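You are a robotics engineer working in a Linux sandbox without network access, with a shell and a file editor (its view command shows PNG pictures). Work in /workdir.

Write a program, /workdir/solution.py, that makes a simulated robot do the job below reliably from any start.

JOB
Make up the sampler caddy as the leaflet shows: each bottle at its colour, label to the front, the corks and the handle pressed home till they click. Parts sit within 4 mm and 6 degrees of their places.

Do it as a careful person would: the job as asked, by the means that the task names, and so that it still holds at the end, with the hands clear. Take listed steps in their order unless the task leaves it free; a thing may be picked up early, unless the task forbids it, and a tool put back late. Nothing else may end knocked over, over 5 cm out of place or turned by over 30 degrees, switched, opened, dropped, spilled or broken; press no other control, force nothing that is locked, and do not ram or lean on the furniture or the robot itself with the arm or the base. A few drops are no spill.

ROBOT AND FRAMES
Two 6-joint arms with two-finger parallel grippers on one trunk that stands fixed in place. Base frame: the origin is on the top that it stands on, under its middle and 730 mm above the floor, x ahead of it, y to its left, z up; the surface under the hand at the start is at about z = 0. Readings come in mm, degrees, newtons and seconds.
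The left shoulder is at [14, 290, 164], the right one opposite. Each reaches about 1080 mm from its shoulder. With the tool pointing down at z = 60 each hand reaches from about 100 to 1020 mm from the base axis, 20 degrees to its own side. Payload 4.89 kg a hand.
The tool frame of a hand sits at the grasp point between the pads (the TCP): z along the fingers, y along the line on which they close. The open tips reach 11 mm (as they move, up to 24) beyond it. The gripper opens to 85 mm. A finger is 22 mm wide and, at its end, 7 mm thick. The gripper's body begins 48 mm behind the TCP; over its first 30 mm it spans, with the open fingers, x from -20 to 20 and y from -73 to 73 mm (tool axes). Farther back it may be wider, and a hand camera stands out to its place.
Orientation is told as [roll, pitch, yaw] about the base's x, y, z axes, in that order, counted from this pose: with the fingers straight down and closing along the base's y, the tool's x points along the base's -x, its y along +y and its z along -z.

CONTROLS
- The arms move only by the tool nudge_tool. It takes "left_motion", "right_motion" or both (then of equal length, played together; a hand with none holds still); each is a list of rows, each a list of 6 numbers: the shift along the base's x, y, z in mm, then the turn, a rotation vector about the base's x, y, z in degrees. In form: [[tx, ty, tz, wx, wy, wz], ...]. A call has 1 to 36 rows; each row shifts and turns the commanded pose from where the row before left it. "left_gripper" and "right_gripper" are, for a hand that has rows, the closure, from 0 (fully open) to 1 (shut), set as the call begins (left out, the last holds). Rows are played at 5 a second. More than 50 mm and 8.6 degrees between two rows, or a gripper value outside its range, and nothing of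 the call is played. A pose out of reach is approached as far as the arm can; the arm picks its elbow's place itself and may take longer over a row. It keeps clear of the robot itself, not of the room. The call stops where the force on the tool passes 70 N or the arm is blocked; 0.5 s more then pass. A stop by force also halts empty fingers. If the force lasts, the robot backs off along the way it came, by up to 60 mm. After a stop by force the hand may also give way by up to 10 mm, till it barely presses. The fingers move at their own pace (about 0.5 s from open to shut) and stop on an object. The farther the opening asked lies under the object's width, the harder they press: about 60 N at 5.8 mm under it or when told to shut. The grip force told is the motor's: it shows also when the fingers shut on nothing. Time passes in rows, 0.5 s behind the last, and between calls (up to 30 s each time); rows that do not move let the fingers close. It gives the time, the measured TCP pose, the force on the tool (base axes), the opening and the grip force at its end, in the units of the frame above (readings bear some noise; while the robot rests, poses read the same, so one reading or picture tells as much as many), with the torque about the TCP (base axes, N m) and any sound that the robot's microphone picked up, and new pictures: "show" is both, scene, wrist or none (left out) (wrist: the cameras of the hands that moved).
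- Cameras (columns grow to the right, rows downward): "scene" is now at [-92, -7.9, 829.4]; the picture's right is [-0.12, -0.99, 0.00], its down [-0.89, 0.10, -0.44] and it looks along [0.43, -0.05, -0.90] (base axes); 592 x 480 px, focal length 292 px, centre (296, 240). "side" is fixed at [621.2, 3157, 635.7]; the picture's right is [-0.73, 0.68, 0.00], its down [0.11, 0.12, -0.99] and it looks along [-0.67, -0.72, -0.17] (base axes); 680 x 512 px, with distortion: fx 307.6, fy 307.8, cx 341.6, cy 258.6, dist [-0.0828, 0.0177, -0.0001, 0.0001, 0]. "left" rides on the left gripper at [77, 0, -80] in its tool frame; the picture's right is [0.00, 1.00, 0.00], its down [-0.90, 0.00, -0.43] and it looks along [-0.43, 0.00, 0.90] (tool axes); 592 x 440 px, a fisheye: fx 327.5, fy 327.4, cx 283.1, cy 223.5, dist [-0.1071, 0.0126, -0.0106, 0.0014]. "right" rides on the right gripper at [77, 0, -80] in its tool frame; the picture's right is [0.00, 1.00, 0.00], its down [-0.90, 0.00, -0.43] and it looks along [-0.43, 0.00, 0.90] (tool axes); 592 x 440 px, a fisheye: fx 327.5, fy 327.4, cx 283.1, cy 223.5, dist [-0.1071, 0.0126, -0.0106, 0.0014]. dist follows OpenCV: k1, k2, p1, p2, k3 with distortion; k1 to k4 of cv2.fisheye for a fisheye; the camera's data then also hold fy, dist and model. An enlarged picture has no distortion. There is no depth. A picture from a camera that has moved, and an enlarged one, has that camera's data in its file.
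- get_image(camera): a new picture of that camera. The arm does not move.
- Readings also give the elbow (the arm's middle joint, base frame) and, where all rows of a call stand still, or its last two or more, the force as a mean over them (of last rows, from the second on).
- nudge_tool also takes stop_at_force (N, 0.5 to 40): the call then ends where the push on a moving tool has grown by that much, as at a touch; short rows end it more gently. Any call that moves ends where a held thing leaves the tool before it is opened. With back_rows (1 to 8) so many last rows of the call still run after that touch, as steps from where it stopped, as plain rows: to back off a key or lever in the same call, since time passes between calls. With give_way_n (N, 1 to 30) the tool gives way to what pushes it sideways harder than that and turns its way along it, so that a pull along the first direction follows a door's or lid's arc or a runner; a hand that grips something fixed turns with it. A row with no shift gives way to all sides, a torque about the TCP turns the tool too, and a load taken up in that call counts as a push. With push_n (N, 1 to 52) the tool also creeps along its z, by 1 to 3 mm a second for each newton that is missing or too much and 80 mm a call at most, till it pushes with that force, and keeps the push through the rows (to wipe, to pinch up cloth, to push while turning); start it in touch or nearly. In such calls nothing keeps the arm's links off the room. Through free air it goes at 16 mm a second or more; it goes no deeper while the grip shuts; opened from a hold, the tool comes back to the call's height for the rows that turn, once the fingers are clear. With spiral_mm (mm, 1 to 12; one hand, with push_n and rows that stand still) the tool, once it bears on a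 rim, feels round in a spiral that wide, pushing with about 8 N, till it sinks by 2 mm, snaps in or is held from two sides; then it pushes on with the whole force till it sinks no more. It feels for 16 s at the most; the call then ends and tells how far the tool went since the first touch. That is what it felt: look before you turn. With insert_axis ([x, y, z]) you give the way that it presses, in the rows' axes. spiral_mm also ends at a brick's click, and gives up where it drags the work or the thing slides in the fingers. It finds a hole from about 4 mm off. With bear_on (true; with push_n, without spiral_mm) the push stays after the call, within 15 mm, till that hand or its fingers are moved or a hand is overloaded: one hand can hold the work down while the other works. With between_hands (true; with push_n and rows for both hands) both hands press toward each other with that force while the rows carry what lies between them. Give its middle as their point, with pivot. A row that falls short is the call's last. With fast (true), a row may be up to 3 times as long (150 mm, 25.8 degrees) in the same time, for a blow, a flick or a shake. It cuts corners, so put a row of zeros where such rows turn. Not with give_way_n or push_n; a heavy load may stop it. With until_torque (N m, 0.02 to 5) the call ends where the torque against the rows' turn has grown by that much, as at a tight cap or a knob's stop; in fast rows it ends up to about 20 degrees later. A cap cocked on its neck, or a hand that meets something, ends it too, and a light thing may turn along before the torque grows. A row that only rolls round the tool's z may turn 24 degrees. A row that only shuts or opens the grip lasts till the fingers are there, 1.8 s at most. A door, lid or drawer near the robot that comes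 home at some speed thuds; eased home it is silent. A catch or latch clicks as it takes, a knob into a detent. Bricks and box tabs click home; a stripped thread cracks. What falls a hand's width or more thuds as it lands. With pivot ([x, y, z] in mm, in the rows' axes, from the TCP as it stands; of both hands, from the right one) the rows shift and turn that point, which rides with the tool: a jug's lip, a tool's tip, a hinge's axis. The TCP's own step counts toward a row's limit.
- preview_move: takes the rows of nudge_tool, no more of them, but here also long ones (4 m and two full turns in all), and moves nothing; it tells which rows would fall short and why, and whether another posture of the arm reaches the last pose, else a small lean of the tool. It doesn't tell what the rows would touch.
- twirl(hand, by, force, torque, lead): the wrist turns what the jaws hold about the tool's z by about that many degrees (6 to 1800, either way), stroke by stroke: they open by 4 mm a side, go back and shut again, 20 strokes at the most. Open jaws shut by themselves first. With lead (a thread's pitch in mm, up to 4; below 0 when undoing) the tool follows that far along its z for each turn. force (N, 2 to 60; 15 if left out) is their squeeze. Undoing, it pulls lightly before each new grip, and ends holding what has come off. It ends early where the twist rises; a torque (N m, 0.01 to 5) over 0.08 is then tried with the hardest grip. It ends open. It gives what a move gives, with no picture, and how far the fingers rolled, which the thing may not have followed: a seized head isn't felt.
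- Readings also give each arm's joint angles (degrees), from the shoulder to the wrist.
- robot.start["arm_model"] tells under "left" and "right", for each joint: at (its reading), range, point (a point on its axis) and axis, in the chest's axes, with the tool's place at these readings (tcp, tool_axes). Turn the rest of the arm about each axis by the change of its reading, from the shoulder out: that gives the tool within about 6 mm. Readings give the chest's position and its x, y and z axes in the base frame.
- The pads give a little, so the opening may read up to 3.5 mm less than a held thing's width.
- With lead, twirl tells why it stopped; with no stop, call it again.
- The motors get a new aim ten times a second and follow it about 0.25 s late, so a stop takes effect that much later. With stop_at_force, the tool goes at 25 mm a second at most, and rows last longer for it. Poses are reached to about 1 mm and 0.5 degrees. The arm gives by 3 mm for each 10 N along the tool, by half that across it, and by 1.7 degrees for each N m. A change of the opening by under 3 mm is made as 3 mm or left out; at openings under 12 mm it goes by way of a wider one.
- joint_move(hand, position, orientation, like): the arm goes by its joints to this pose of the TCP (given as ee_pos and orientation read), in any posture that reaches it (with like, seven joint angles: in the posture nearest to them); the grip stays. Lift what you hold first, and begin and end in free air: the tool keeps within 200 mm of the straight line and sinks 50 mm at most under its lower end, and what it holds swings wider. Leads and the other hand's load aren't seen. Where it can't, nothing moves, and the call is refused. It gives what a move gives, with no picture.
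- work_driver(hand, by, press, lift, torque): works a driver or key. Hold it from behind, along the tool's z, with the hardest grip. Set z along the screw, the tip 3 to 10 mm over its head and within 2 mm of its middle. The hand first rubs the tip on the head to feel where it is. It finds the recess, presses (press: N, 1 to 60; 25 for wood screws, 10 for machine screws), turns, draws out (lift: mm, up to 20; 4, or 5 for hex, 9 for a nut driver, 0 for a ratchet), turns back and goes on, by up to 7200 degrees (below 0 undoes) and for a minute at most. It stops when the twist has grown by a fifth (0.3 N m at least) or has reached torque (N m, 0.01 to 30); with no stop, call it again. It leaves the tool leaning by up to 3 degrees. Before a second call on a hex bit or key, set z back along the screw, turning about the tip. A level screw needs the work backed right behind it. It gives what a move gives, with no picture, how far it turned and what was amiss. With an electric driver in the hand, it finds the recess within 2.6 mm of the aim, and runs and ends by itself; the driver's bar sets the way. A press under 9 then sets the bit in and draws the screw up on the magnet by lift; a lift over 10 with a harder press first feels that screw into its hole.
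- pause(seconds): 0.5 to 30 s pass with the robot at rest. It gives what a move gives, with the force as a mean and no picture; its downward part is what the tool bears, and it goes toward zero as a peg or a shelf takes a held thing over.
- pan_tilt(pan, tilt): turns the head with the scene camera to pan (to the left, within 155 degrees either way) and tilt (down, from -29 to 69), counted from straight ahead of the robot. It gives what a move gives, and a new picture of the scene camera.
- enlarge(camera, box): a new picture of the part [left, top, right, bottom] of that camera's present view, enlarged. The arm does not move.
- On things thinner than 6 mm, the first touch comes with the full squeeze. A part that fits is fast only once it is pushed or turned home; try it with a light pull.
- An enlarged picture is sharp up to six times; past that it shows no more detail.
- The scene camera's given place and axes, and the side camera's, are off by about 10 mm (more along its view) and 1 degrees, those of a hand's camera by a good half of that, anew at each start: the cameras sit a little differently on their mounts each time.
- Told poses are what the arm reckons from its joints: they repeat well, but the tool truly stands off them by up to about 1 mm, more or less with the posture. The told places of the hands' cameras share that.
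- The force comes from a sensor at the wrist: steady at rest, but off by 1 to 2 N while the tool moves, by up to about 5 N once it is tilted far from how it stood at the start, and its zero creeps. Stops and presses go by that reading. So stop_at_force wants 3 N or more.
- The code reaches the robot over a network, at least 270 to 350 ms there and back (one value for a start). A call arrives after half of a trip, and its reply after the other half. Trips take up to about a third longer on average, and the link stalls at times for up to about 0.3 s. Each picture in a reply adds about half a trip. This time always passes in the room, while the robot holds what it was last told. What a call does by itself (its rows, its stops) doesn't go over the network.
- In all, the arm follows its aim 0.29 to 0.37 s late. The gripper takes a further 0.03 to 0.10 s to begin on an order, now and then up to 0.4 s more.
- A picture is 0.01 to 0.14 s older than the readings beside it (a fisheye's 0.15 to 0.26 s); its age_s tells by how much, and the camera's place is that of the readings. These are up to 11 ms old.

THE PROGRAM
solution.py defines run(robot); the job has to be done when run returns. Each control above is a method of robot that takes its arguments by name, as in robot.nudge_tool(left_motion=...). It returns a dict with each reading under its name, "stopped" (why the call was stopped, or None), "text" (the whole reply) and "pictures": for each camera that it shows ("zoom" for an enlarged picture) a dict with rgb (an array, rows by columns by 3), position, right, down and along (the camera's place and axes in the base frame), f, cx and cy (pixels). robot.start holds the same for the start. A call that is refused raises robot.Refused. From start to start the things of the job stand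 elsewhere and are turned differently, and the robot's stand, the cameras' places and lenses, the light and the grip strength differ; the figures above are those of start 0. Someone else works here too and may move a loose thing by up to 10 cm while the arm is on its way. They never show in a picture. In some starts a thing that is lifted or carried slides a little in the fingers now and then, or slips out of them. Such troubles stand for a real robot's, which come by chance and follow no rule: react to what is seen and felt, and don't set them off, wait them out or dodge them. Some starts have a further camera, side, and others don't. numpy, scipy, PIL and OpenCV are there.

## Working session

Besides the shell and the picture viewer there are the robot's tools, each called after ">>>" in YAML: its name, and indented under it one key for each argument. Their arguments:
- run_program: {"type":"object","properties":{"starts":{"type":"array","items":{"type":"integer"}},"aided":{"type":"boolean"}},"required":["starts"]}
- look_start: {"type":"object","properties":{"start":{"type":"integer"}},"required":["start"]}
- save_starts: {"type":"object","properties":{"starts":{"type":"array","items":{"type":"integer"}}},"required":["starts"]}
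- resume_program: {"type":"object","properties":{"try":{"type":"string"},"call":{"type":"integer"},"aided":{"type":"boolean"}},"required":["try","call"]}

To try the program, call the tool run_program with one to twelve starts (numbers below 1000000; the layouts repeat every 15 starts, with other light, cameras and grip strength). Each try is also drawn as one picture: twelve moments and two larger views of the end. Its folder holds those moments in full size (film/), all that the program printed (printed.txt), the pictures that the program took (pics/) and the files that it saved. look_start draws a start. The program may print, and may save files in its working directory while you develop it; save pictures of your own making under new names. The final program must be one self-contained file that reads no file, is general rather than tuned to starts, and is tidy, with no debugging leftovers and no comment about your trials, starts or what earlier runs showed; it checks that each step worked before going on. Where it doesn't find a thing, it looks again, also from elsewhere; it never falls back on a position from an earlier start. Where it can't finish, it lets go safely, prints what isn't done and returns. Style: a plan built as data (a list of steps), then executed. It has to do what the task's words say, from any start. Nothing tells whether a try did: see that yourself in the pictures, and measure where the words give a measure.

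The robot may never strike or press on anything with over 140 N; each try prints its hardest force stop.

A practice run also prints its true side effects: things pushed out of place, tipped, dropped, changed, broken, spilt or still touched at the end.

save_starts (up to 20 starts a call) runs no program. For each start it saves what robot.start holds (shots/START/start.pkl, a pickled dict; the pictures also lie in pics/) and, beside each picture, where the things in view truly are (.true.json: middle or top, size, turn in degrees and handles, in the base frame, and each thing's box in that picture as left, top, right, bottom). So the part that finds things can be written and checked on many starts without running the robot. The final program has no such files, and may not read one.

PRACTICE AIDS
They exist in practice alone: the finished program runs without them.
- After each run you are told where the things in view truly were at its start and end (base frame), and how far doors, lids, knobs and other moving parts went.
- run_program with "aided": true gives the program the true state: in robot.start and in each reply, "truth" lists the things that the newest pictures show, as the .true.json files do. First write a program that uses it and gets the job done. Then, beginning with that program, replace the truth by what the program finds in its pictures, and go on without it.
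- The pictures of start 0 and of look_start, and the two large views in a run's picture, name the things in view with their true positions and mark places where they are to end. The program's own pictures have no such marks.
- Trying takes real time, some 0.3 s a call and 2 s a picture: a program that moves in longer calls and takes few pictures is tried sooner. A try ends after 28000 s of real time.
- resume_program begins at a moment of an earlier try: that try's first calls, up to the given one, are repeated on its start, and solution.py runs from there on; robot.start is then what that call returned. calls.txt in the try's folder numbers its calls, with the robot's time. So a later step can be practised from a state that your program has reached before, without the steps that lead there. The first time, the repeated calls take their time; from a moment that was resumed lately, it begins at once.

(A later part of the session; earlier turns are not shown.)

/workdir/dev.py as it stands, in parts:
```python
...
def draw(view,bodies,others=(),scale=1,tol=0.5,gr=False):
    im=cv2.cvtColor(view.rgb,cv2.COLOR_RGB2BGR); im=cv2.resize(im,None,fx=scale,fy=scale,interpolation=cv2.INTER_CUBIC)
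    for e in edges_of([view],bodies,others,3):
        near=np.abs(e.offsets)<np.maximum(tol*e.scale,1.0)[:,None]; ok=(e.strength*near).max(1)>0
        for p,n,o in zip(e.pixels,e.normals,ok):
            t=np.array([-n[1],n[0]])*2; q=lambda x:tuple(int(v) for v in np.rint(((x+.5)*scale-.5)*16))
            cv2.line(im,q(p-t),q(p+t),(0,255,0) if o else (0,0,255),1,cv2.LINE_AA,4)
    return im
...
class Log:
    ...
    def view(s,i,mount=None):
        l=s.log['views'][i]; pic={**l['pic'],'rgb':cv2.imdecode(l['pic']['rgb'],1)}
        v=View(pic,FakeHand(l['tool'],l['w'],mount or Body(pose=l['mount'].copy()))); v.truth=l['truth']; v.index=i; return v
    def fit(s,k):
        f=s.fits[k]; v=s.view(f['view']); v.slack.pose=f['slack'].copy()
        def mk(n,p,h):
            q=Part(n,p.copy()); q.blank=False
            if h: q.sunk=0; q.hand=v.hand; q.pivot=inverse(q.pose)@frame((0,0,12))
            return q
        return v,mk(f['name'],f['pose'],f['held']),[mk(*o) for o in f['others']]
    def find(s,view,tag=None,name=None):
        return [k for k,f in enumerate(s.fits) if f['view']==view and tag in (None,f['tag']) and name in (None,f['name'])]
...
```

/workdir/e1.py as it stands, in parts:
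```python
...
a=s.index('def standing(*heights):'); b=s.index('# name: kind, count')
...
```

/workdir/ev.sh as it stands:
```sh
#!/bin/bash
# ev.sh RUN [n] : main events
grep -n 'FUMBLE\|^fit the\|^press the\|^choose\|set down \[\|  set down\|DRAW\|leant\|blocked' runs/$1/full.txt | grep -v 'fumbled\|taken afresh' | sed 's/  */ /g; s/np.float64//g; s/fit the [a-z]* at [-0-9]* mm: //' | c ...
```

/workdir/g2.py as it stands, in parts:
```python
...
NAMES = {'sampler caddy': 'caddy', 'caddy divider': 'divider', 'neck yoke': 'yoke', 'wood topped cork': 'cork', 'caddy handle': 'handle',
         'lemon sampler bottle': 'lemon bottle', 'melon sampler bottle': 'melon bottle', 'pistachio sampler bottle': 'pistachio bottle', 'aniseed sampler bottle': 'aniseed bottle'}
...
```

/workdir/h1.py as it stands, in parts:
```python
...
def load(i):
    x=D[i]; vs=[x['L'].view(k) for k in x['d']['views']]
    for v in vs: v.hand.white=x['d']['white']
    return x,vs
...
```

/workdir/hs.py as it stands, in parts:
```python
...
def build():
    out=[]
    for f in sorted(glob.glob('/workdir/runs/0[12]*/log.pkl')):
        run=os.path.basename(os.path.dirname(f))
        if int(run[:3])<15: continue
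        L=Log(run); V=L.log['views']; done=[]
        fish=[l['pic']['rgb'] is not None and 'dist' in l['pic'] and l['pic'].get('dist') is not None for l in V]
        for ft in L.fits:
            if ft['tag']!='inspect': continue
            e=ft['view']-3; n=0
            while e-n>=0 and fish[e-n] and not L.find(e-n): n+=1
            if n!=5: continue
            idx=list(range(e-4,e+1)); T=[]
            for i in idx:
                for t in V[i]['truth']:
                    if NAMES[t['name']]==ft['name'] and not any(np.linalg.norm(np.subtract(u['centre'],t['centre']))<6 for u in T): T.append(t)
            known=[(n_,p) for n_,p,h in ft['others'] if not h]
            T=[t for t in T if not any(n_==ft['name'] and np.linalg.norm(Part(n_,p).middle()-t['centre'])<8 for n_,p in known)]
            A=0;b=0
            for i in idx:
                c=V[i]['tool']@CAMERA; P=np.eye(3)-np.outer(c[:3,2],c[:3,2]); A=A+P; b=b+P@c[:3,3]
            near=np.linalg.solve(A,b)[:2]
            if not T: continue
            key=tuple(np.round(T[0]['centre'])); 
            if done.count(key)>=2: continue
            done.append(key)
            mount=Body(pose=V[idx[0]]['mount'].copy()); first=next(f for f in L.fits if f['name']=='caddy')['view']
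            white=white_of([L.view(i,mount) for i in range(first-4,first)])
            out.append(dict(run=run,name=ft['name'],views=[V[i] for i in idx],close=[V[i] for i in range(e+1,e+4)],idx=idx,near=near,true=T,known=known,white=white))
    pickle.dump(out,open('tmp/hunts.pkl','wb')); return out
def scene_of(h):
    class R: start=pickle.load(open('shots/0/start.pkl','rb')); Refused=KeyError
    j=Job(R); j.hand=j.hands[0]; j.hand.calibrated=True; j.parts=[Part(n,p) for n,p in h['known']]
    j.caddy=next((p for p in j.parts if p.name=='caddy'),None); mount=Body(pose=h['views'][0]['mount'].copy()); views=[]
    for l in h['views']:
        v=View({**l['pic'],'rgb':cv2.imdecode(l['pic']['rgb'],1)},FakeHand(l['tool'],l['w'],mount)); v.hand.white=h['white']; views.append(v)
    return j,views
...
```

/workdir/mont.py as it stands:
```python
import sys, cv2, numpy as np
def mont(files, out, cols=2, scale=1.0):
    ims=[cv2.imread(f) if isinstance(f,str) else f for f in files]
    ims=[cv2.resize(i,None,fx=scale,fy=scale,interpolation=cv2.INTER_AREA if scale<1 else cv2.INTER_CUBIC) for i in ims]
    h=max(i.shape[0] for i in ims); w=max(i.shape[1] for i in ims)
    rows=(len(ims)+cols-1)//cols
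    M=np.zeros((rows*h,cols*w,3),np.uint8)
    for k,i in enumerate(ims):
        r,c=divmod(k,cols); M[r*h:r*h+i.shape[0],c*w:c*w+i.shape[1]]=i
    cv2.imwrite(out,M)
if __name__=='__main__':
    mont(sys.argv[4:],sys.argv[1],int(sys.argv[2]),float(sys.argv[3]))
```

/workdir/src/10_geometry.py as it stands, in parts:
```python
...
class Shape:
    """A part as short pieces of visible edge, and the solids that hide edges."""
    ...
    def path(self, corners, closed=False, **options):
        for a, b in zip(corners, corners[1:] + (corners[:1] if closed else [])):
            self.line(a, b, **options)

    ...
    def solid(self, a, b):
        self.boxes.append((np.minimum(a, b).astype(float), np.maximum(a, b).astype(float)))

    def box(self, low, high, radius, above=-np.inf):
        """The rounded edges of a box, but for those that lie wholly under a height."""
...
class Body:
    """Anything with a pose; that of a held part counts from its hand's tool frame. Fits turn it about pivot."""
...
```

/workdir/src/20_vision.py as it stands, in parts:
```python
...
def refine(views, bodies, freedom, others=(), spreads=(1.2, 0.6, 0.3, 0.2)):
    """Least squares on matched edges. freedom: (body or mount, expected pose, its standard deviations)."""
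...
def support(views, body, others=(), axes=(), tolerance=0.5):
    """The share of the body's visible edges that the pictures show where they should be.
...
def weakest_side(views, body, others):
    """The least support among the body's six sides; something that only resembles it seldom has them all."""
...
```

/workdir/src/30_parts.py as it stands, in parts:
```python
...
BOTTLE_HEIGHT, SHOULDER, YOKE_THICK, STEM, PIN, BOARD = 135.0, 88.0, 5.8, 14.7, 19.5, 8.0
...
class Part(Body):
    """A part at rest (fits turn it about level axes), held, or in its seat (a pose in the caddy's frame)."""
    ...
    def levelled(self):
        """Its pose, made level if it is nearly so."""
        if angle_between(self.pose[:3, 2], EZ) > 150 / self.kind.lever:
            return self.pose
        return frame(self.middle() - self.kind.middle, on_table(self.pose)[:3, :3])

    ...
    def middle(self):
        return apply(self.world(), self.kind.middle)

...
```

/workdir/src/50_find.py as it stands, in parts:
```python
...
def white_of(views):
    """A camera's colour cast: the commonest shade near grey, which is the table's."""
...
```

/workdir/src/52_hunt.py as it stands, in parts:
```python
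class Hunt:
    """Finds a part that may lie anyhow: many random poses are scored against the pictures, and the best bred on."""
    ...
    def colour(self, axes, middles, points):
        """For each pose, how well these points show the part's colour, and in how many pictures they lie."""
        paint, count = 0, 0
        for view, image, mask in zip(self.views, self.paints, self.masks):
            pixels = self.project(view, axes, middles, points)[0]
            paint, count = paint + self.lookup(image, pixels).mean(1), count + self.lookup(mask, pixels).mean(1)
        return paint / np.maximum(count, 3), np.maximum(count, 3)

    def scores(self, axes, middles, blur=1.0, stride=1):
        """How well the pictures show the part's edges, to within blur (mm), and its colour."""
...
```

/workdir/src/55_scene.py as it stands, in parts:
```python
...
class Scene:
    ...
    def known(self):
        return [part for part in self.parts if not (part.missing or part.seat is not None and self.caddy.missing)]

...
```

>>> run_program:
  starts: [151,152,153,154,156,157,158,159,161,163]
  aided: true

```text
start 151: the program ran to its end; ended at 2809 s after 1098 calls; force stops 0; side effects: none; picture: runs/029_start151/film.png
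truly, at the start (base frame, mm): sampler caddy middle [375.0, -27.0, 56.0], turned -50.0 degrees; caddy divider middle [290.0, -236.0, 37.0], turned -87.0 degrees; caddy divider middle [293.0, -296.0, 37.0], turned -87.0 degrees; caddy divider middle [296.0, -356.0, 37.0], turned -87.0 degrees; lemon sampler bottle middle [344.0, 241.0, 76.0], turned -92.0 degrees; melon sampler bottle middle [366.0, 391.0, 76.0], turned -15.0 degrees; pistachio sampler bottle middle [339.0, 170.0, 76.0], turned -88.0 degrees; aniseed sampler bottle middle [349.0, 312.0, 76.0], turned -96.0 degrees; neck yoke middle [375.0, -292.0, 19.0], turned -87.0 degrees; wood topped cork middle [248.0, 385.0, 23.0], turned -94.0 degrees; caddy handle middle [457.0, -288.0, 61.0], turned -87.0 degrees; lemon print tea towel middle [554.0, 402.0, 18.0], its own corners [[645.0, 426.0, 1.0], [511.0, 511.0, 1.0], [503.0, 259.0, 1.0], [694.0, 397.0, 1.0]], 31% lying open; sampler leaflet middle [616.0, -32.0, 133.0], turned -88.0 degrees; yoke board middle [367.0, -292.0, 14.0], turned -87.0 degrees
truly, at the end (base frame, mm): sampler caddy middle [376.0, -27.0, 56.0], turned -49.0 degrees; caddy divider middle [406.0, -62.0, 37.0], turned -49.0 degrees; caddy divider middle [345.0, 9.0, 37.0], turned -49.0 degrees; caddy divider middle [375.0, -27.0, 37.0], turned -49.0 degrees; lemon sampler bottle middle [128.0, -12.0, 20.0], turned -125.0 degrees; melon sampler bottle middle [366.0, 391.0, 76.0], turned -15.0 degrees; pistachio sampler bottle middle [339.0, 170.0, 76.0], turned -88.0 degrees; aniseed sampler bottle middle [349.0, 312.0, 76.0], turned -96.0 degrees; neck yoke middle [375.0, -292.0, 19.0], turned -87.0 degrees; wood topped cork middle [235.0, 181.0, 23.0], turned -94.0 degrees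; caddy handle middle [457.0, -288.0, 61.0], turned -87.0 degrees
Not done: fit the bottle at -71 mm; fit the bottle at -24 mm; fit the bottle at 24 mm; fit the bottl

start 152: the program ran to its end; ended at 2609 s after 1060 calls; force stops 0; side effects: none; picture: runs/029_start152/film.png
truly, at the start (base frame, mm): sampler caddy middle [320.0, -89.0, 56.0], turned 58.0 degrees; caddy divider middle [236.0, -319.0, 37.0], turned -96.0 degrees; caddy divider middle [230.0, -379.0, 37.0], turned -96.0 degrees; caddy divider middle [224.0, -439.0, 37.0], turned -96.0 degrees; lemon sampler bottle middle [380.0, 190.0, 76.0], turned -83.0 degrees; melon sampler bottle middle [369.0, 332.0, 76.0], turned -91.0 degrees; pistachio sampler bottle middle [401.0, 102.0, 76.0], turned 38.0 degrees; aniseed sampler bottle middle [386.0, 251.0, 76.0], turned 92.0 degrees; neck yoke middle [313.0, -388.0, 19.0], turned -96.0 degrees; wood topped cork middle [275.0, 183.0, 23.0], turned -85.0 degrees; wood topped cork middle [264.0, 319.0, 23.0], turned -85.0 degrees; wood topped cork middle [281.0, 115.0, 23.0], turned -85.0 degrees; wood topped cork middle [270.0, 251.0, 23.0], turned -85.0 degrees; caddy handle middle [394.0, -396.0, 61.0], turned -96.0 degrees; sampler leaflet middle [582.0, -133.0, 133.0], turned -95.0 degrees; yoke board middle [305.0, -387.0, 14.0], turned -96.0 degrees
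truly, at the end (base frame, mm): sampler caddy middle [326.0, -92.0, 56.0], turned 53.0 degrees; caddy divider middle [298.0, -130.0, 37.0], turned 52.0 degrees; caddy divider middle [327.0, -92.0, 37.0], turned 53.0 degrees; caddy divider middle [355.0, -55.0, 37.0], turned 53.0 degrees; lemon sampler bottle middle [282.0, -148.0, 76.0], turned 53.0 degrees; melon sampler bottle middle [312.0, -110.0, 76.0], turned 53.0 degrees; pistachio sampler bottle middle [340.0, -72.0, 76.0], turned 53.0 degrees; aniseed sampler bottle middle [368.0, -36.0, 76.0], turned 53.0 degrees; neck yoke middle [313.0, -388.0, 19.0], turned -96.0 degrees; wood topped cork middle [276.0, 183.0, 23.0], turned -85.0 degrees; wood topped cork middle [281.0, 115.0, 23.0], turned -85.0 degrees; wood topped cork middle [270.0, 251.0, 23.0], turned -85.0 degrees; caddy handle middle [394.0, -396.0, 61.0], turned -96.0 degrees
The caddy is made up.

start 153: the program ran to its end; ended at 4712 s after 1900 calls; force stops 0; side effects: none; picture: runs/029_start153/film.png
truly, at the start (base frame, mm): sampler caddy middle [360.0, -32.0, 56.0], turned -95.0 degrees; caddy divider middle [311.0, -291.0, 37.0], turned -76.0 degrees; caddy divider middle [326.0, -349.0, 37.0], turned -76.0 degrees; caddy divider middle [341.0, -407.0, 37.0], turned -76.0 degrees; lemon sampler bottle middle [276.0, 207.0, 76.0], turned -80.0 degrees; melon sampler bottle middle [257.0, 349.0, 76.0], turned -88.0 degrees; pistachio sampler bottle middle [285.0, 136.0, 76.0], turned -76.0 degrees; aniseed sampler bottle middle [266.0, 278.0, 76.0], turned -84.0 degrees; neck yoke middle [406.0, -328.0, 19.0], turned -76.0 degrees; wood topped cork middle [172.0, 195.0, 23.0], turned -82.0 degrees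; wood topped cork middle [153.0, 330.0, 23.0], turned -82.0 degrees; wood topped cork middle [181.0, 128.0, 23.0], turned -82.0 degrees; wood topped cork middle [162.0, 262.0, 23.0], turned -82.0 degrees; caddy handle middle [486.0, -308.0, 61.0], turned -76.0 degrees; sampler leaflet middle [594.0, -43.0, 133.0], turned -74.0 degrees; yoke board middle [399.0, -330.0, 14.0], turned -76.0 degrees
truly, at the end (base frame, mm): sampler caddy middle [359.0, -34.0, 56.0], turned -94.0 degrees; caddy divider middle [363.0, 13.0, 37.0], turned -94.0 degrees; caddy divider middle [359.0, -34.0, 37.0], turned 86.0 degrees; caddy divider middle [355.0, -81.0, 37.0], turned -94.0 degrees; lemon sampler bottle middle [365.0, 36.0, 76.0], turned -94.0 degrees; melon sampler bottle middle [360.0, -10.0, 76.0], turned -94.0 degrees; pistachio sampler bottle middle [358.0, -58.0, 76.0], turned -94.0 degrees; aniseed sampler bottle middle [354.0, -105.0, 76.0], turned -94.0 degrees; neck yoke middle [413.0, -328.0, 19.0], turned -75.0 degrees; wood topped cork middle [172.0, 195.0, 23.0], turned -82.0 degrees; wood topped cork middle [153.0, 330.0, 23.0], turned -82.0 degrees; wood topped cork middle [181.0, 128.0, 23.0], turned -82.0 degrees; wood topped cork middle [162.0, 262.0, 23.0], turned -82.0 degrees; caddy handle middle [451.0, -214.0, 22.0], turned 98.0 degrees
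The caddy is made up.

start 154: the program ran to its end; ended at 1901 s after 786 calls; force stops 0; side effects: none; picture: runs/029_start154/film.png
truly, at the start (base frame, mm): sampler caddy middle [331.0, -24.0, 56.0], turned -136.0 degrees; caddy divider middle [252.0, -255.0, 37.0], turned -95.0 degrees; caddy divider middle [247.0, -314.0, 37.0], turned -95.0 degrees; caddy divider middle [241.0, -374.0, 37.0], turned -95.0 degrees; lemon sampler bottle middle [373.0, 233.0, 76.0], turned -95.0 degrees; melon sampler bottle middle [390.0, 375.0, 76.0], turned -103.0 degrees; pistachio sampler bottle middle [365.0, 162.0, 76.0], turned -91.0 degrees; aniseed sampler bottle middle [381.0, 304.0, 76.0], turned -99.0 degrees; neck yoke middle [329.0, -322.0, 19.0], turned -95.0 degrees; wood topped cork middle [269.0, 247.0, 23.0], turned -97.0 degrees; wood topped cork middle [285.0, 382.0, 23.0], turned -97.0 degrees; wood topped cork middle [261.0, 179.0, 23.0], turned -97.0 degrees; wood topped cork middle [277.0, 314.0, 23.0], turned -97.0 degrees; caddy handle middle [411.0, -329.0, 61.0], turned -95.0 degrees; sampler leaflet middle [604.0, -60.0, 133.0], turned -96.0 degrees; lemon print tea towel middle [604.0, 340.0, 18.0], its own corners [[697.0, 351.0, 1.0], [576.0, 454.0, 1.0], [533.0, 205.0, 1.0], [741.0, 315.0, 1.0]], 31% lying open
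truly, at the end (base frame, mm): sampler caddy middle [331.0, -25.0, 56.0], turned -137.0 degrees; caddy divider middle [332.0, -25.0, 37.0], turned 43.0 degrees; caddy divider middle [366.0, 7.0, 37.0], turned -137.0 degrees; caddy divider middle [298.0, -57.0, 37.0], turned -136.0 degrees; lemon sampler bottle middle [384.0, 23.0, 76.0], turned -136.0 degrees; melon sampler bottle middle [349.0, -9.0, 76.0], turned -137.0 degrees; pistachio sampler bottle middle [315.0, -40.0, 76.0], turned -137.0 degrees; aniseed sampler bottle middle [281.0, -74.0, 76.0], turned -136.0 degrees; neck yoke middle [329.0, -322.0, 19.0], turned -95.0 degrees; wood topped cork middle [269.0, 247.0, 23.0], turned -97.0 degrees; wood topped cork middle [261.0, 179.0, 23.0], turned -97.0 degrees; caddy handle middle [411.0, -329.0, 61.0], turned -95.0 degrees
The caddy is made up.

start 156: the program ran to its end; ended at 1481 s after 664 calls; force stops 0; side effects: none; picture: runs/029_start156/film.png
truly, at the start (base frame, mm): sampler caddy middle [287.0, -57.0, 56.0], turned 135.0 degrees; caddy divider middle [237.0, -312.0, 37.0], turned -75.0 degrees; caddy divider middle [252.0, -370.0, 37.0], turned -75.0 degrees; caddy divider middle [267.0, -428.0, 37.0], turned -75.0 degrees; lemon sampler bottle middle [191.0, 169.0, 76.0], turned -73.0 degrees; melon sampler bottle middle [169.0, 322.0, 76.0], turned 106.0 degrees; pistachio sampler bottle middle [224.0, 110.0, 76.0], turned -73.0 degrees; aniseed sampler bottle middle [172.0, 238.0, 76.0], turned -77.0 degrees; neck yoke middle [332.0, -349.0, 19.0], turned -75.0 degrees; wood topped cork middle [89.0, 144.0, 23.0], turned -75.0 degrees; wood topped cork middle [54.0, 276.0, 23.0], turned -75.0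 degrees; wood topped cork middle [106.0, 78.0, 23.0], turned -75.0 degrees; wood topped cork middle [71.0, 210.0, 23.0], turned -75.0 degrees; caddy handle middle [412.0, -329.0, 61.0], turned -75.0 degrees; sampler leaflet middle [513.0, -60.0, 133.0], turned -71.0 degrees; lemon print tea towel middle [364.0, 353.0, 18.0], its own corners [[448.0, 395.0, 1.0], [299.0, 451.0, 1.0], [344.0, 202.0, 1.0], [502.0, 377.0, 1.0]], 31% lying open
truly, at the end (base frame, mm): sampler caddy middle [287.0, -57.0, 56.0], turned 135.0 degrees; caddy divider middle [390.0, -138.0, 24.0], turned -56.0 degrees; caddy divider middle [252.0, -370.0, 37.0], turned -75.0 degrees; caddy divider middle [267.0, -428.0, 37.0], turned -75.0 degrees; lemon sampler bottle middle [191.0, 169.0, 76.0], turned -73.0 degrees; melon sampler bottle middle [165.0, 326.0, 76.0], turned 93.0 degrees; pistachio sampler bottle middle [224.0, 110.0, 76.0], turned -73.0 degrees; aniseed sampler bottle middle [173.0, 238.0, 76.0], turned -77.0 degrees; neck yoke middle [332.0, -349.0, 19.0], turned -75.0 degrees; wood topped cork middle [89.0, 144.0, 23.0], turned -75.0 degrees; wood topped cork middle [106.0, 78.0, 23.0], turned -75.0 degrees; wood topped cork middle [71.0, 210.0, 23.0], turned -75.0 degrees; caddy handle middle [412.0, -329.0, 61.0], turned -75.0 degrees
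Not done: fit the divider at -47 mm; fit the divider at 0 mm; fit the divider at 47 mm; fit the bott

start 157: the program ran to its end; ended at 3572 s after 1422 calls; force stops 0; side effects: none; picture: runs/029_start157/film.png
truly, at the start (base frame, mm): sampler caddy middle [302.0, -22.0, 56.0], turned 13.0 degrees; caddy divider middle [209.0, -307.0, 37.0], turned -89.0 degrees; caddy divider middle [211.0, -367.0, 37.0], turned -89.0 degrees; caddy divider middle [212.0, -427.0, 37.0], turned -89.0 degrees; lemon sampler bottle middle [262.0, 189.0, 76.0], turned 60.0 degrees; melon sampler bottle middle [289.0, 335.0, 76.0], turned -101.0 degrees; pistachio sampler bottle middle [269.0, 121.0, 76.0], turned -89.0 degrees; aniseed sampler bottle middle [283.0, 264.0, 76.0], turned -97.0 degrees; neck yoke middle [294.0, -365.0, 19.0], turned -89.0 degrees; wood topped cork middle [172.0, 204.0, 23.0], turned -95.0 degrees; wood topped cork middle [184.0, 339.0, 23.0], turned -95.0 degrees; wood topped cork middle [165.0, 136.0, 23.0], turned -95.0 degrees; wood topped cork middle [178.0, 272.0, 23.0], turned -95.0 degrees; caddy handle middle [376.0, -364.0, 61.0], turned -89.0 degrees; sampler leaflet middle [542.0, -61.0, 133.0], turned -90.0 degrees; lemon print tea towel middle [493.0, 323.0, 18.0], its own corners [[584.0, 344.0, 1.0], [452.0, 434.0, 1.0], [437.0, 181.0, 1.0], [632.0, 314.0, 1.0]], 31% lying open
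truly, at the end (base frame, mm): sampler caddy middle [303.0, -21.0, 56.0], turned 14.0 degrees; caddy divider middle [257.0, -33.0, 37.0], turned -167.0 degrees; caddy divider middle [303.0, -21.0, 37.0], turned 14.0 degrees; caddy divider middle [348.0, -10.0, 37.0], turned -166.0 degrees; lemon sampler bottle middle [199.0, 248.0, 51.0], turned 156.0 degrees; melon sampler bottle middle [289.0, 335.0, 76.0], turned -101.0 degrees; pistachio sampler bottle middle [269.0, 121.0, 76.0], turned -89.0 degrees; aniseed sampler bottle middle [283.0, 264.0, 76.0], turned -97.0 degrees; neck yoke middle [294.0, -365.0, 19.0], turned -89.0 degrees; wood topped cork middle [170.0, 203.0, 23.0], turned -98.0 degrees; wood topped cork middle [184.0, 339.0, 23.0], turned -95.0 degrees; wood topped cork middle [165.0, 136.0, 23.0], turned -95.0 degrees; wood topped cork middle [177.0, 273.0, 23.0], turned -95.0 degrees; caddy handle middle [376.0, -363.0, 61.0], turned -89.0 degrees
Not done: fit the bottle at -71 mm; fit the bottle at -24 mm; fit the bottle at 24 mm; fit the bottl

start 158: the program ran to its end; ended at 5354 s after 2012 calls; force stops 0; side effects: none; picture: runs/029_start158/film.png
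truly, at the start (base frame, mm): sampler caddy middle [284.0, -93.0, 56.0], turned 167.0 degrees; caddy divider middle [234.0, -311.0, 37.0], turned -77.0 degrees; caddy divider middle [247.0, -370.0, 37.0], turned -77.0 degrees; caddy divider middle [260.0, -428.0, 37.0], turned -77.0 degrees; lemon sampler bottle middle [215.0, 162.0, 76.0], turned -80.0 degrees; melon sampler bottle middle [195.0, 304.0, 76.0], turned -88.0 degrees; pistachio sampler bottle middle [225.0, 92.0, 76.0], turned -76.0 degrees; aniseed sampler bottle middle [185.0, 233.0, 76.0], turned -56.0 degrees; neck yoke middle [328.0, -351.0, 19.0], turned -77.0 degrees; wood topped cork middle [111.0, 150.0, 23.0], turned -82.0 degrees; wood topped cork middle [92.0, 284.0, 23.0], turned -82.0 degrees; wood topped cork middle [120.0, 82.0, 23.0], turned -82.0 degrees; wood topped cork middle [101.0, 217.0, 23.0], turned -82.0 degrees; caddy handle middle [408.0, -333.0, 61.0], turned -77.0 degrees; sampler leaflet middle [518.0, -42.0, 133.0], turned -75.0 degrees; yoke board middle [320.0, -353.0, 14.0], turned -77.0 degrees
truly, at the end (base frame, mm): sampler caddy middle [282.0, -95.0, 56.0], turned 167.0 degrees; caddy divider middle [236.0, -85.0, 37.0], turned 167.0 degrees; caddy divider middle [328.0, -105.0, 37.0], turned -13.0 degrees; caddy divider middle [282.0, -94.0, 37.0], turned 167.0 degrees; lemon sampler bottle middle [352.0, -109.0, 76.0], turned 168.0 degrees; melon sampler bottle middle [304.0, 386.0, 23.0], turned -31.0 degrees; pistachio sampler bottle middle [225.0, 92.0, 76.0], turned -76.0 degrees; aniseed sampler bottle middle [185.0, 233.0, 76.0], turned -56.0 degrees; neck yoke middle [328.0, -351.0, 19.0], turned -77.0 degrees; wood topped cork middle [111.0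, 150.0, 23.0], turned -82.0 degrees; wood topped cork middle [92.0, 284.0, 23.0], turned -82.0 degrees; wood topped cork middle [120.0, 82.0, 23.0], turned -82.0 degrees; wood topped cork middle [101.0, 217.0, 23.0], turned -82.0 degrees; caddy handle middle [386.0, -148.0, 24.0], turned -74.0 degrees
Not done: fit the bottle at -24 mm; fit the bottle at 24 mm; fit the bottle at 71 mm

start 159: the program ran to its end; ended at 2412 s after 1018 calls; force stops 0; side effects: none; picture: runs/029_start159/film.png
truly, at the start (base frame, mm): sampler caddy middle [324.0, -29.0, 56.0], turned -179.0 degrees; caddy divider middle [301.0, -268.0, 37.0], turned -82.0 degrees; caddy divider middle [309.0, -328.0, 37.0], turned -82.0 degrees; caddy divider middle [318.0, -387.0, 37.0], turned -82.0 degrees; lemon sampler bottle middle [294.0, 222.0, 76.0], turned -72.0 degrees; melon sampler bottle middle [254.0, 359.0, 76.0], turned -80.0 degrees; pistachio sampler bottle middle [296.0, 159.0, 76.0], turned 157.0 degrees; aniseed sampler bottle middle [274.0, 291.0, 76.0], turned -76.0 degrees; neck yoke middle [391.0, -316.0, 19.0], turned -82.0 degrees; wood topped cork middle [193.0, 194.0, 23.0], turned -74.0 degrees; wood topped cork middle [155.0, 325.0, 23.0], turned -74.0 degrees; wood topped cork middle [212.0, 129.0, 23.0], turned -74.0 degrees; wood topped cork middle [174.0, 260.0, 23.0], turned -74.0 degrees; caddy handle middle [473.0, -305.0, 61.0], turned -82.0 degrees; sampler leaflet middle [573.0, 6.0, 133.0], turned -76.0 degrees; lemon print tea towel middle [468.0, 382.0, 18.0], its own corners [[554.0, 420.0, 1.0], [408.0, 483.0, 1.0], [440.0, 232.0, 1.0], [607.0, 398.0, 1.0]], 31% lying open
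truly, at the end (base frame, mm): sampler caddy middle [323.0, -28.0, 56.0], turned -177.0 degrees; caddy divider middle [323.0, -28.0, 37.0], turned 3.0 degrees; caddy divider middle [370.0, -25.0, 37.0], turned 3.0 degrees; caddy divider middle [276.0, -31.0, 37.0], turned -177.0 degrees; lemon sampler bottle middle [394.0, -25.0, 76.0], turned -177.0 degrees; melon sampler bottle middle [347.0, -26.0, 76.0], turned -177.0 degrees; pistachio sampler bottle middle [300.0, -29.0, 76.0], turned -177.0 degrees; aniseed sampler bottle middle [252.0, -33.0, 76.0], turned -177.0 degrees; neck yoke middle [391.0, -316.0, 19.0], turned -82.0 degrees; wood topped cork middle [193.0, 194.0, 23.0], turned -74.0 degrees; wood topped cork middle [155.0, 325.0, 23.0], turned -74.0 degrees; wood topped cork middle [212.0, 129.0, 23.0], turned -74.0 degrees; wood topped cork middle [174.0, 260.0, 23.0], turned -74.0 degrees; caddy handle middle [473.0, -305.0, 61.0], turned -82.0 degrees
The caddy is made up.

start 161: the program ran to its end; ended at 1592 s after 591 calls; force stops 0; side effects: none; picture: runs/029_start161/film.png
truly, at the start (base frame, mm): sampler caddy middle [353.0, -17.0, 56.0], turned -85.0 degrees; caddy divider middle [286.0, -234.0, 37.0], turned -82.0 degrees; caddy divider middle [294.0, -293.0, 37.0], turned -82.0 degrees; caddy divider middle [302.0, -353.0, 37.0], turned -82.0 degrees; lemon sampler bottle middle [310.0, 268.0, 76.0], turned -8.0 degrees; melon sampler bottle middle [307.0, 411.0, 76.0], turned -89.0 degrees; pistachio sampler bottle middle [315.0, 196.0, 76.0], turned 0.0 degrees; aniseed sampler bottle middle [316.0, 340.0, 76.0], turned -85.0 degrees; neck yoke middle [376.0, -282.0, 19.0], turned -82.0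 degrees; wood topped cork middle [220.0, 258.0, 23.0], turned -83.0 degrees; wood topped cork middle [203.0, 393.0, 23.0], turned -83.0 degrees; wood topped cork middle [228.0, 190.0, 23.0], turned -83.0 degrees; wood topped cork middle [212.0, 325.0, 23.0], turned -83.0 degrees; caddy handle middle [457.0, -271.0, 61.0], turned -82.0 degrees; lemon print tea towel middle [503.0, 406.0, 18.0], its own corners [[592.0, 436.0, 1.0], [452.0, 511.0, 1.0], [463.0, 259.0, 1.0], [643.0, 411.0, 1.0]], 31% lying open; sampler leaflet middle [565.0, 46.0, 133.0], turned -84.0 degrees
truly, at the end (base frame, mm): sampler caddy middle [354.0, -17.0, 56.0], turned -85.0 degrees; caddy divider middle [160.0, 80.0, 29.0], turned 0.0 degrees; caddy divider middle [294.0, -298.0, 37.0], turned -82.0 degrees; caddy divider middle [302.0, -353.0, 37.0], turned -82.0 degrees; lemon sampler bottle middle [310.0, 268.0, 76.0], turned -8.0 degrees; melon sampler bottle middle [307.0, 411.0, 76.0], turned -89.0 degrees; pistachio sampler bottle middle [315.0, 196.0, 76.0], turned 0.0 degrees; aniseed sampler bottle middle [316.0, 340.0, 76.0], turned -85.0 degrees; neck yoke middle [376.0, -284.0, 19.0], turned -82.0 degrees; wood topped cork middle [220.0, 258.0, 23.0], turned -83.0 degrees; wood topped cork middle [203.0, 393.0, 23.0], turned -83.0 degrees; wood topped cork middle [228.0, 190.0, 23.0], turned -83.0 degrees; wood topped cork middle [212.0, 325.0, 23.0], turned -83.0 degrees; caddy handle middle [457.0, -271.0, 61.0], turned -82.0 degrees
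Not done: fit the divider at -47 mm; fit the divider at 0 mm; fit the divider at 47 mm; fit the bott

start 163: the program ran to its end; ended at 1903 s after 671 calls; force stops 0; side effects: none; picture: runs/029_start163/film.png
truly, at the start (base frame, mm): sampler caddy middle [341.0, -61.0, 56.0], turned -163.0 degrees; caddy divider middle [302.0, -207.0, 37.0], turned -83.0 degrees; caddy divider middle [310.0, -266.0, 37.0], turned -83.0 degrees; caddy divider middle [317.0, -326.0, 37.0], turned -83.0 degrees; lemon sampler bottle middle [318.0, 294.0, 76.0], turned -80.0 degrees; melon sampler bottle middle [298.0, 435.0, 76.0], turned -88.0 degrees; pistachio sampler bottle middle [328.0, 223.0, 76.0], turned -76.0 degrees; aniseed sampler bottle middle [308.0, 365.0, 76.0], turned -84.0 degrees; neck yoke middle [392.0, -256.0, 19.0], turned -83.0 degrees; wood topped cork middle [214.0, 281.0, 23.0], turned -82.0 degrees; wood topped cork middle [194.0, 415.0, 23.0], turned -82.0 degrees; wood topped cork middle [223.0, 213.0, 23.0], turned -82.0 degrees; wood topped cork middle [204.0, 348.0, 23.0], turned -82.0 degrees; caddy handle middle [473.0, -246.0, 61.0], turned -83.0 degrees; lemon print tea towel middle [519.0, 449.0, 18.0], its own corners [[607.0, 480.0, 1.0], [467.0, 555.0, 1.0], [478.0, 303.0, 1.0], [658.0, 455.0, 1.0]], 31% lying open; sampler leaflet middle [602.0, 28.0, 133.0], turned -83.0 degrees
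truly, at the end (base frame, mm): sampler caddy middle [341.0, -61.0, 56.0], turned -163.0 degrees; caddy divider middle [449.0, -114.0, 18.0], turned -81.0 degrees; caddy divider middle [386.0, -47.0, 37.0], turned -163.0 degrees; caddy divider middle [317.0, -326.0, 37.0], turned -83.0 degrees; lemon sampler bottle middle [318.0, 294.0, 76.0], turned -80.0 degrees; melon sampler bottle middle [298.0, 435.0, 76.0], turned -88.0 degrees; pistachio sampler bottle middle [328.0, 223.0, 76.0], turned -76.0 degrees; aniseed sampler bottle middle [308.0, 365.0, 76.0], turned -84.0 degrees; neck yoke middle [392.0, -256.0, 19.0], turned -83.0 degrees; wood topped cork middle [214.0, 281.0, 23.0], turned -82.0 degrees; wood topped cork middle [194.0, 415.0, 23.0], turned -82.0 degrees; wood topped cork middle [223.0, 213.0, 23.0], turned -82.0 degrees; wood topped cork middle [204.0, 348.0, 23.0], turned -82.0 degrees; caddy handle middle [473.0, -247.0, 61.0], turned -83.0 degrees
Not done: fit the divider at 0 mm; fit the divider at 47 mm; fit the bottle at -71 mm; fit the bottl
```

```bash
cd /workdir; for s in 151 152 153 154 156 157 158 159 161 163; do echo -n "$s: div $(grep -c 'FUMBLE div' runs/029_start$s/full.txt) bot $(grep -c 'FUMBLE .* bottle' runs/029_start$s/full.txt); "; done; echo; for s in 161 156 163; do echo == $s; ./ev.sh 029_start$s 21 | cut -c1-80; done
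```

```text
151: div 1 bot 2; 152: div 2 bot 2; 153: div 3 bot 2; 154: div 3 bot 2; 156: div 1 bot 0; 157: div 1 bot 1; 158: div 3 bot 1; 159: div 2 bot 2; 161: div 2 bot 0; 163: div 3 bot 0; 
== 161
53:choose divider 28.15 right 48.0 lean 34 55 [160. 0. 0.]
55:the divider has something in the way
85:choose divider 34.15 right 48.0 lean 36 55 [160. 0. 0.]
86:the divider has something in the way
100:choose divider 36.51 left 58.0 lean 8 5 [240. 51. 2.5]
103: DRAW OUT [25. 0. 0.] 0.0
105: set down divider [269. 80. 2.5] [34. 34. 34.]
124:choose divider 15.02 left 48.0 lean 44 45 [160. 0. 0.]
129: set down divider [240. 80. 0.] [14.45 14.45 14.45]
135:something is in the way where the divider was to be set down
136: set down divider [268.78 77.92 4.13] []
153:choose divider 15.11 left 48.0 lean 46 45 [200. 0. 58.]
158: set down divider [240. 0. 0.] [14.46 14.46 14.46]
164:something is in the way where the divider was to be set down
165: set down divider [266.03 78.69 4.78] []
181:choose divider 15.26 left 48.0 lean 44 45 [200. 0. 0.]
189: set down divider [200. 40. 0.] [14.43 14.43 14.43]
201:choose divider 0.42 left 5.0 lean 1 0 [349.01 30.41 8. ]
205:FUMBLE divider 14 [276.5 33.9 239.2]
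223:choose divider 15.0 left 5.0 lean 45 45 [120. 120. 58.]
227: set down divider [160. 80. 0.] [14.44 14.44 14.44]
== 156
22:choose divider 0.25 left 5.0 lean 0 0 [320.33 -89.88 7.93]
26:FUMBLE divider 16 [ 313.7 -104.5 240.4]
53:the divider is out of reach
80:the divider cannot be found
100:the divider is out of reach
106:the divider is out of reach
126:the divider is out of reach
132:the divider is out of reach
138:the divider is out of reach
162:the divider cannot be found
184:the divider is out of reach
190:the divider is out of reach
206:the divider is out of reach
== 163
99:FUMBLE divider 16 [ 317.6 -142.6 242.9]
112:choose divider 34.08 left 48.0 lean 18 15 [240. 149. 2.5]
114:the divider has something in the way
125:choose divider 40.65 left 48.0 lean 18 15 [240. 149. 2.5]
127:the divider has something in the way
138:choose divider 46.51 left 48.0 lean 18 15 [240. 149. 2.5]
140:the divider has something in the way
151:choose divider 49.55 left 48.0 lean 42 15 [240. 80. 0.]
152:the divider has something in the way
163:choose divider 52.89 left 48.0 lean 32 25 [240. 80. 0.]
164:the divider has something in the way
175:choose divider 56.12 left 48.0 lean 12 45 [240. 120. 0.]
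177:the divider has something in the way
188:choose divider 57.89 left 58.0 lean 47 55 [225.5 105.11 24. ]
189:the divider has something in the way
200:choose divider 61.22 left 48.0 lean 18 15 [240. 149. 2.5]
202:the divider has something in the way
213:choose divider 63.77 left 58.0 lean 46 55 [225.5 105.11 24. ]
214:the divider has something in the way
225:choose divider 64.48 left 48.0 lean 32 25 [240. 80. 0.]
226:the divider has something in the way
```

```bash
cd /workdir && cat > p1.py <<'E'
from dev import *
ims=[]
for run,name,at in (('029_start156','divider',(390,-138,24)),('029_start163','divider',(449,-114,18)),('029_start151','lemon bottle',(128,-12,20)),('029_start157','lemon bottle',(199,248,51)),('029_start158','melon bottle',(304,386,23))):
    L=Log(run); fs=[(k,f) for k,f in enumerate(L.fits) if f['tag']=='inspect' and f['name']==name and np.linalg.norm(Part(f['name'],f['pose']).middle()-at)<10]; print(run,[(f['view'],round(f['q'],2)) for k,f in fs][:7])
    if fs:
        v,p,o=L.fit(fs[0][0]); ims.append(draw(v,[p],o))
        if name=='divider': v=L.view(fs[0][1]['view']-2); ims.append(draw(v,[p],o))
mont(ims,'tmp/a.png',4,0.55)
E
python3 p1.py; for s in 151 157 158; do echo == $s; ./ev.sh 029_start$s 100 | awk '/FUMBLE/{n=0; delete a} {a[n++]=$0} END{for(i=0;i<n && i<9;i++) print a[i]}' | cut -c1-80; done; sed -n '27,53p' runs/029_start156/full.txt | grep PREV | head -2 | cut -c1-200
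```

```text
029_start156 []
029_start163 [(85, np.float64(0.79)), (97, np.float64(0.93)), (109, np.float64(0.86)), (121, np.float64(0.83)), (132, np.float64(0.9)), (143, np.float64(0.82)), (155, np.float64(0.87))]
029_start151 [(104, np.float64(0.42)), (110, np.float64(0.35)), (120, np.float64(0.46)), (134, np.float64(0.43)), (137, np.float64(0.43)), (164, np.float64(0.38)), (170, np.float64(0.3))]
029_start157 [(84, 0.59), (103, np.float64(0.7)), (116, np.float64(0.58)), (138, np.float64(0.58)), (153, np.float64(0.47)), (163, np.float64(0.35)), (169, np.float64(0.33))]
029_start158 [(245, 0.46), (261, np.float64(0.35)), (365, np.float64(0.49)), (428, np.float64(0.43)), (534, np.float64(0.25))]
== 151
167:FUMBLE lemon bottle 13 [257.4 56.2 296.8]
187:the lemon bottle cannot be found
206:the lemon bottle cannot be found
225:the lemon bottle cannot be found
241:the lemon bottle cannot be found
260:the lemon bottle cannot be found
279:the lemon bottle cannot be found
296:the lemon bottle cannot be found
316:the lemon bottle cannot be found
== 157
176:FUMBLE lemon bottle 7 [260.9 190.6 292.2]
197:choose lemon bottle 20.16 right 40.2 lean 33 35 [ 320. -120. 0.]
200:the lemon bottle was missed by the fingers
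219:choose lemon bottle 23.34 right 40.2 lean 33 35 [ 240. -160. 0.]
221:the lemon bottle was missed by the fingers
241:the lemon bottle cannot be found
267:the lemon bottle cannot be found
287:the lemon bottle cannot be found
306:the lemon bottle cannot be found
== 158
458:FUMBLE melon bottle 8 [203.4 303.6 298.7]
480:the melon bottle cannot be found
497:the melon bottle cannot be found
518:the melon bottle cannot be found
541:the melon bottle cannot be found
565:the melon bottle cannot be found
584:the melon bottle cannot be found
606:the melon bottle cannot be found
626:the melon bottle cannot be found
```

View /workdir/tmp/a.png

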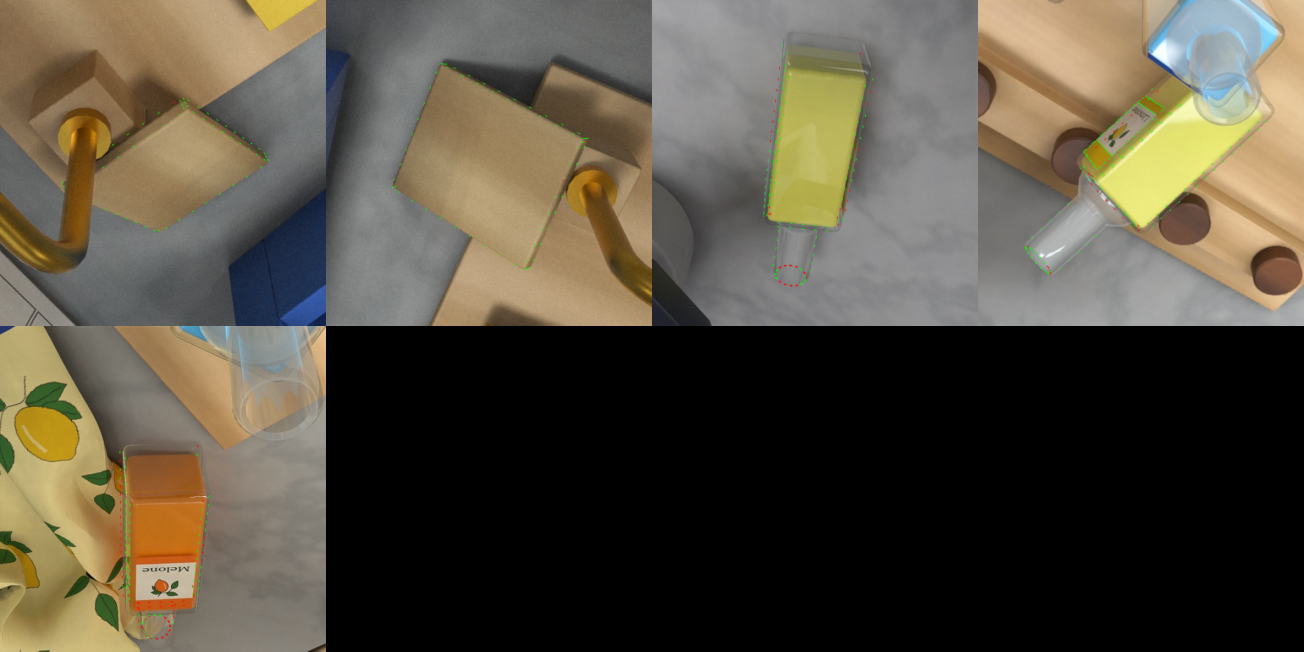

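```bash
cd /workdir && cat > bs.py <<'E'
# test set of close inspections of bottles
from dev import *
from g2 import NAMES
out=[]
for f in sorted(glob.glob('/workdir/runs/0[12]*/log.pkl')):
    run=os.path.basename(os.path.dirname(f))
    if int(run[:3])<15: continue
    L=Log(run); V=L.log['views']; done=[]; white=None
    for ft in L.fits:
        if ft['tag']!='inspect' or 'bottle' not in ft['name']: continue
        idx=[i for i in range(ft['view']-2,ft['view']+1) if i==ft['view'] or not L.find(i)]
        T=[t for i in range(max(0,ft['view']-30),ft['view']+1) for t in V[i]['truth'] if NAMES[t['name']]==ft['name']][-1:]
        if not T: continue
        m=Part(ft['name'],ft['pose']).middle(); e=np.linalg.norm(m-T[0]['centre'])
        if sum(np.linalg.norm(m-d)<15 for d in done)>=(4 if e<12 else 2 if e<60 else 1) or e>60 and len(done)>22: continue
        done.append(m)
        if white is None:
            mount=Body(pose=V[idx[0]]['mount'].copy()); first=next(f for f in L.fits if f['name']=='caddy')['view']; white=white_of([L.view(i,mount) for i in range(first-4,first)])
        out.append(dict(run=run,name=ft['name'],views=[V[i] for i in idx],idx=idx,true=T,known=[(n,p) for n,p,h in ft['others'] if not h],white=white,pose=ft['pose'],q=ft['q'],e=e))
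pickle.dump(out,open('tmp/bottles.pkl','wb')); print(len(out), sum(o['e']<12 for o in out), sum(12<=o['e']<60 for o in out))
E
python3 bs.py; sed -n '/    def box/,/^$/p' src/10_geometry.py; cat > p8.py <<'E'
from hs import *
import builtins
B=pickle.load(open('tmp/bottles.pkl','rb')); P=builtins.print; builtins.print=lambda *a:None
def full():
    shape = Shape(6, fringe=6)
    shape.box((-17.4, -17.4, 6), (17.4, 17.4, SHOULDER), 2)
    shape.solid((-16.9, -16.9, 6.5), (16.9, 16.9, 87.5))
    return shape
LIQ=full()
def trial(k):
    h=B[k]; j,views=scene_of(h); p=Part(h['name'],h['pose'].copy())
    freedom = [(view.slack, np.eye(4), [0.7, 0.7, 0.3, 0.03, 0.03, 0.03]) for view in views]+[(p, p.levelled(), [1, 1, 0.5] + [60 / p.kind.lever] * 3)]
    refine(views, [p], freedom, j.known()); H=Hunt(views,h['name']); A,M=p.pose[None,:3,:3],p.middle()[None]
    r=[k,h['e'],h['true'][0]['tilt'],weakest_side(views,p,j.known()),support(views,p,j.known(),(),1),H.colour(A,M,H.cores)[0][0],H.scores(A,M)[0]]
    p.shape=LIQ
    return r+[weakest_side(views,p,j.known()),support(views,p,j.known(),(),1)]
if __name__=='__main__':
    from multiprocessing import Pool
    cv2.setNumThreads(1)
    with Pool(2) as p: R=np.array(p.map(trial,range(len(B)),1))
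    np.save('tmp/bf.npy',R)
    for nm,sel in (('true standing',(R[:,1]<6)&(R[:,2]<10)),('true lying',(R[:,1]<6)&(R[:,2]>10)),('near',(R[:,1]>12)&(R[:,1]<60)),('far',R[:,1]>60)):
        P(nm,sel.sum(),' weakest support colour score liqweak liqsupp'); P(np.percentile(R[sel][:,3:],[0,10,50,90,100],axis=0))
E
export OMP_NUM_THREADS=1 OPENBLAS_NUM_THREADS=1; python3 p8.py
```

```text
207 95 39
    def box(self, low, high, radius, above=-np.inf):
        """The rounded edges of a box, but for those that lie wholly under a height."""
        middle, half = np.add(low, high) / 2, np.subtract(high, low) / 2 - radius
        for k, signs in itertools.product(range(3), itertools.product((-1, 1), repeat=2)):
            corner, along = np.insert(signs, k, 0), np.eye(3)[k] * half
            if middle[2] + corner[2] * half[2] > above:
                self.line(middle + corner * half - along, middle + corner * half + along,
                          radius=radius, corner=unit(corner))

true standing 25  weakest support colour score liqweak liqsupp
[[0.63 0.93 0.33 0.32 0.39 0.84]
 [0.67 0.94 0.51 0.43 0.44 0.87]
 [0.79 0.96 0.66 0.51 0.62 0.91]
 [0.87 0.99 0.81 0.57 0.68 0.96]
 [0.9  0.99 0.88 0.6  0.7  0.97]]
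true lying 70  weakest support colour score liqweak liqsupp
[[0.34 0.76 0.15 0.15 0.13 0.73]
 [0.45 0.83 0.32 0.28 0.4  0.81]
 [0.63 0.92 0.7  0.46 0.54 0.89]
 [0.75 0.96 0.91 0.51 0.68 0.94]
 [0.83 0.98 0.97 0.56 0.75 0.97]]
near 39  weakest support colour score liqweak liqsupp
[[0.03 0.51 0.28 0.14 0.19 0.5 ]
 [0.05 0.53 0.34 0.17 0.22 0.56]
 [0.08 0.69 0.54 0.29 0.43 0.77]
 [0.23 0.75 0.93 0.41 0.57 0.86]
 [0.39 0.8  0.97 0.43 0.74 0.94]]
far 73  weakest support colour score liqweak liqsupp
[[ 0.09  0.33  0.02 -0.04  0.    0.  ]
 [ 0.14  0.44  0.09  0.01  0.1   0.37]
 [ 0.27  0.53  0.29  0.11  0.2   0.48]
 [ 0.37  0.61  0.44  0.18  0.31  0.6 ]
 [ 0.92  1.    0.62  0.25  0.43  0.78]]
```

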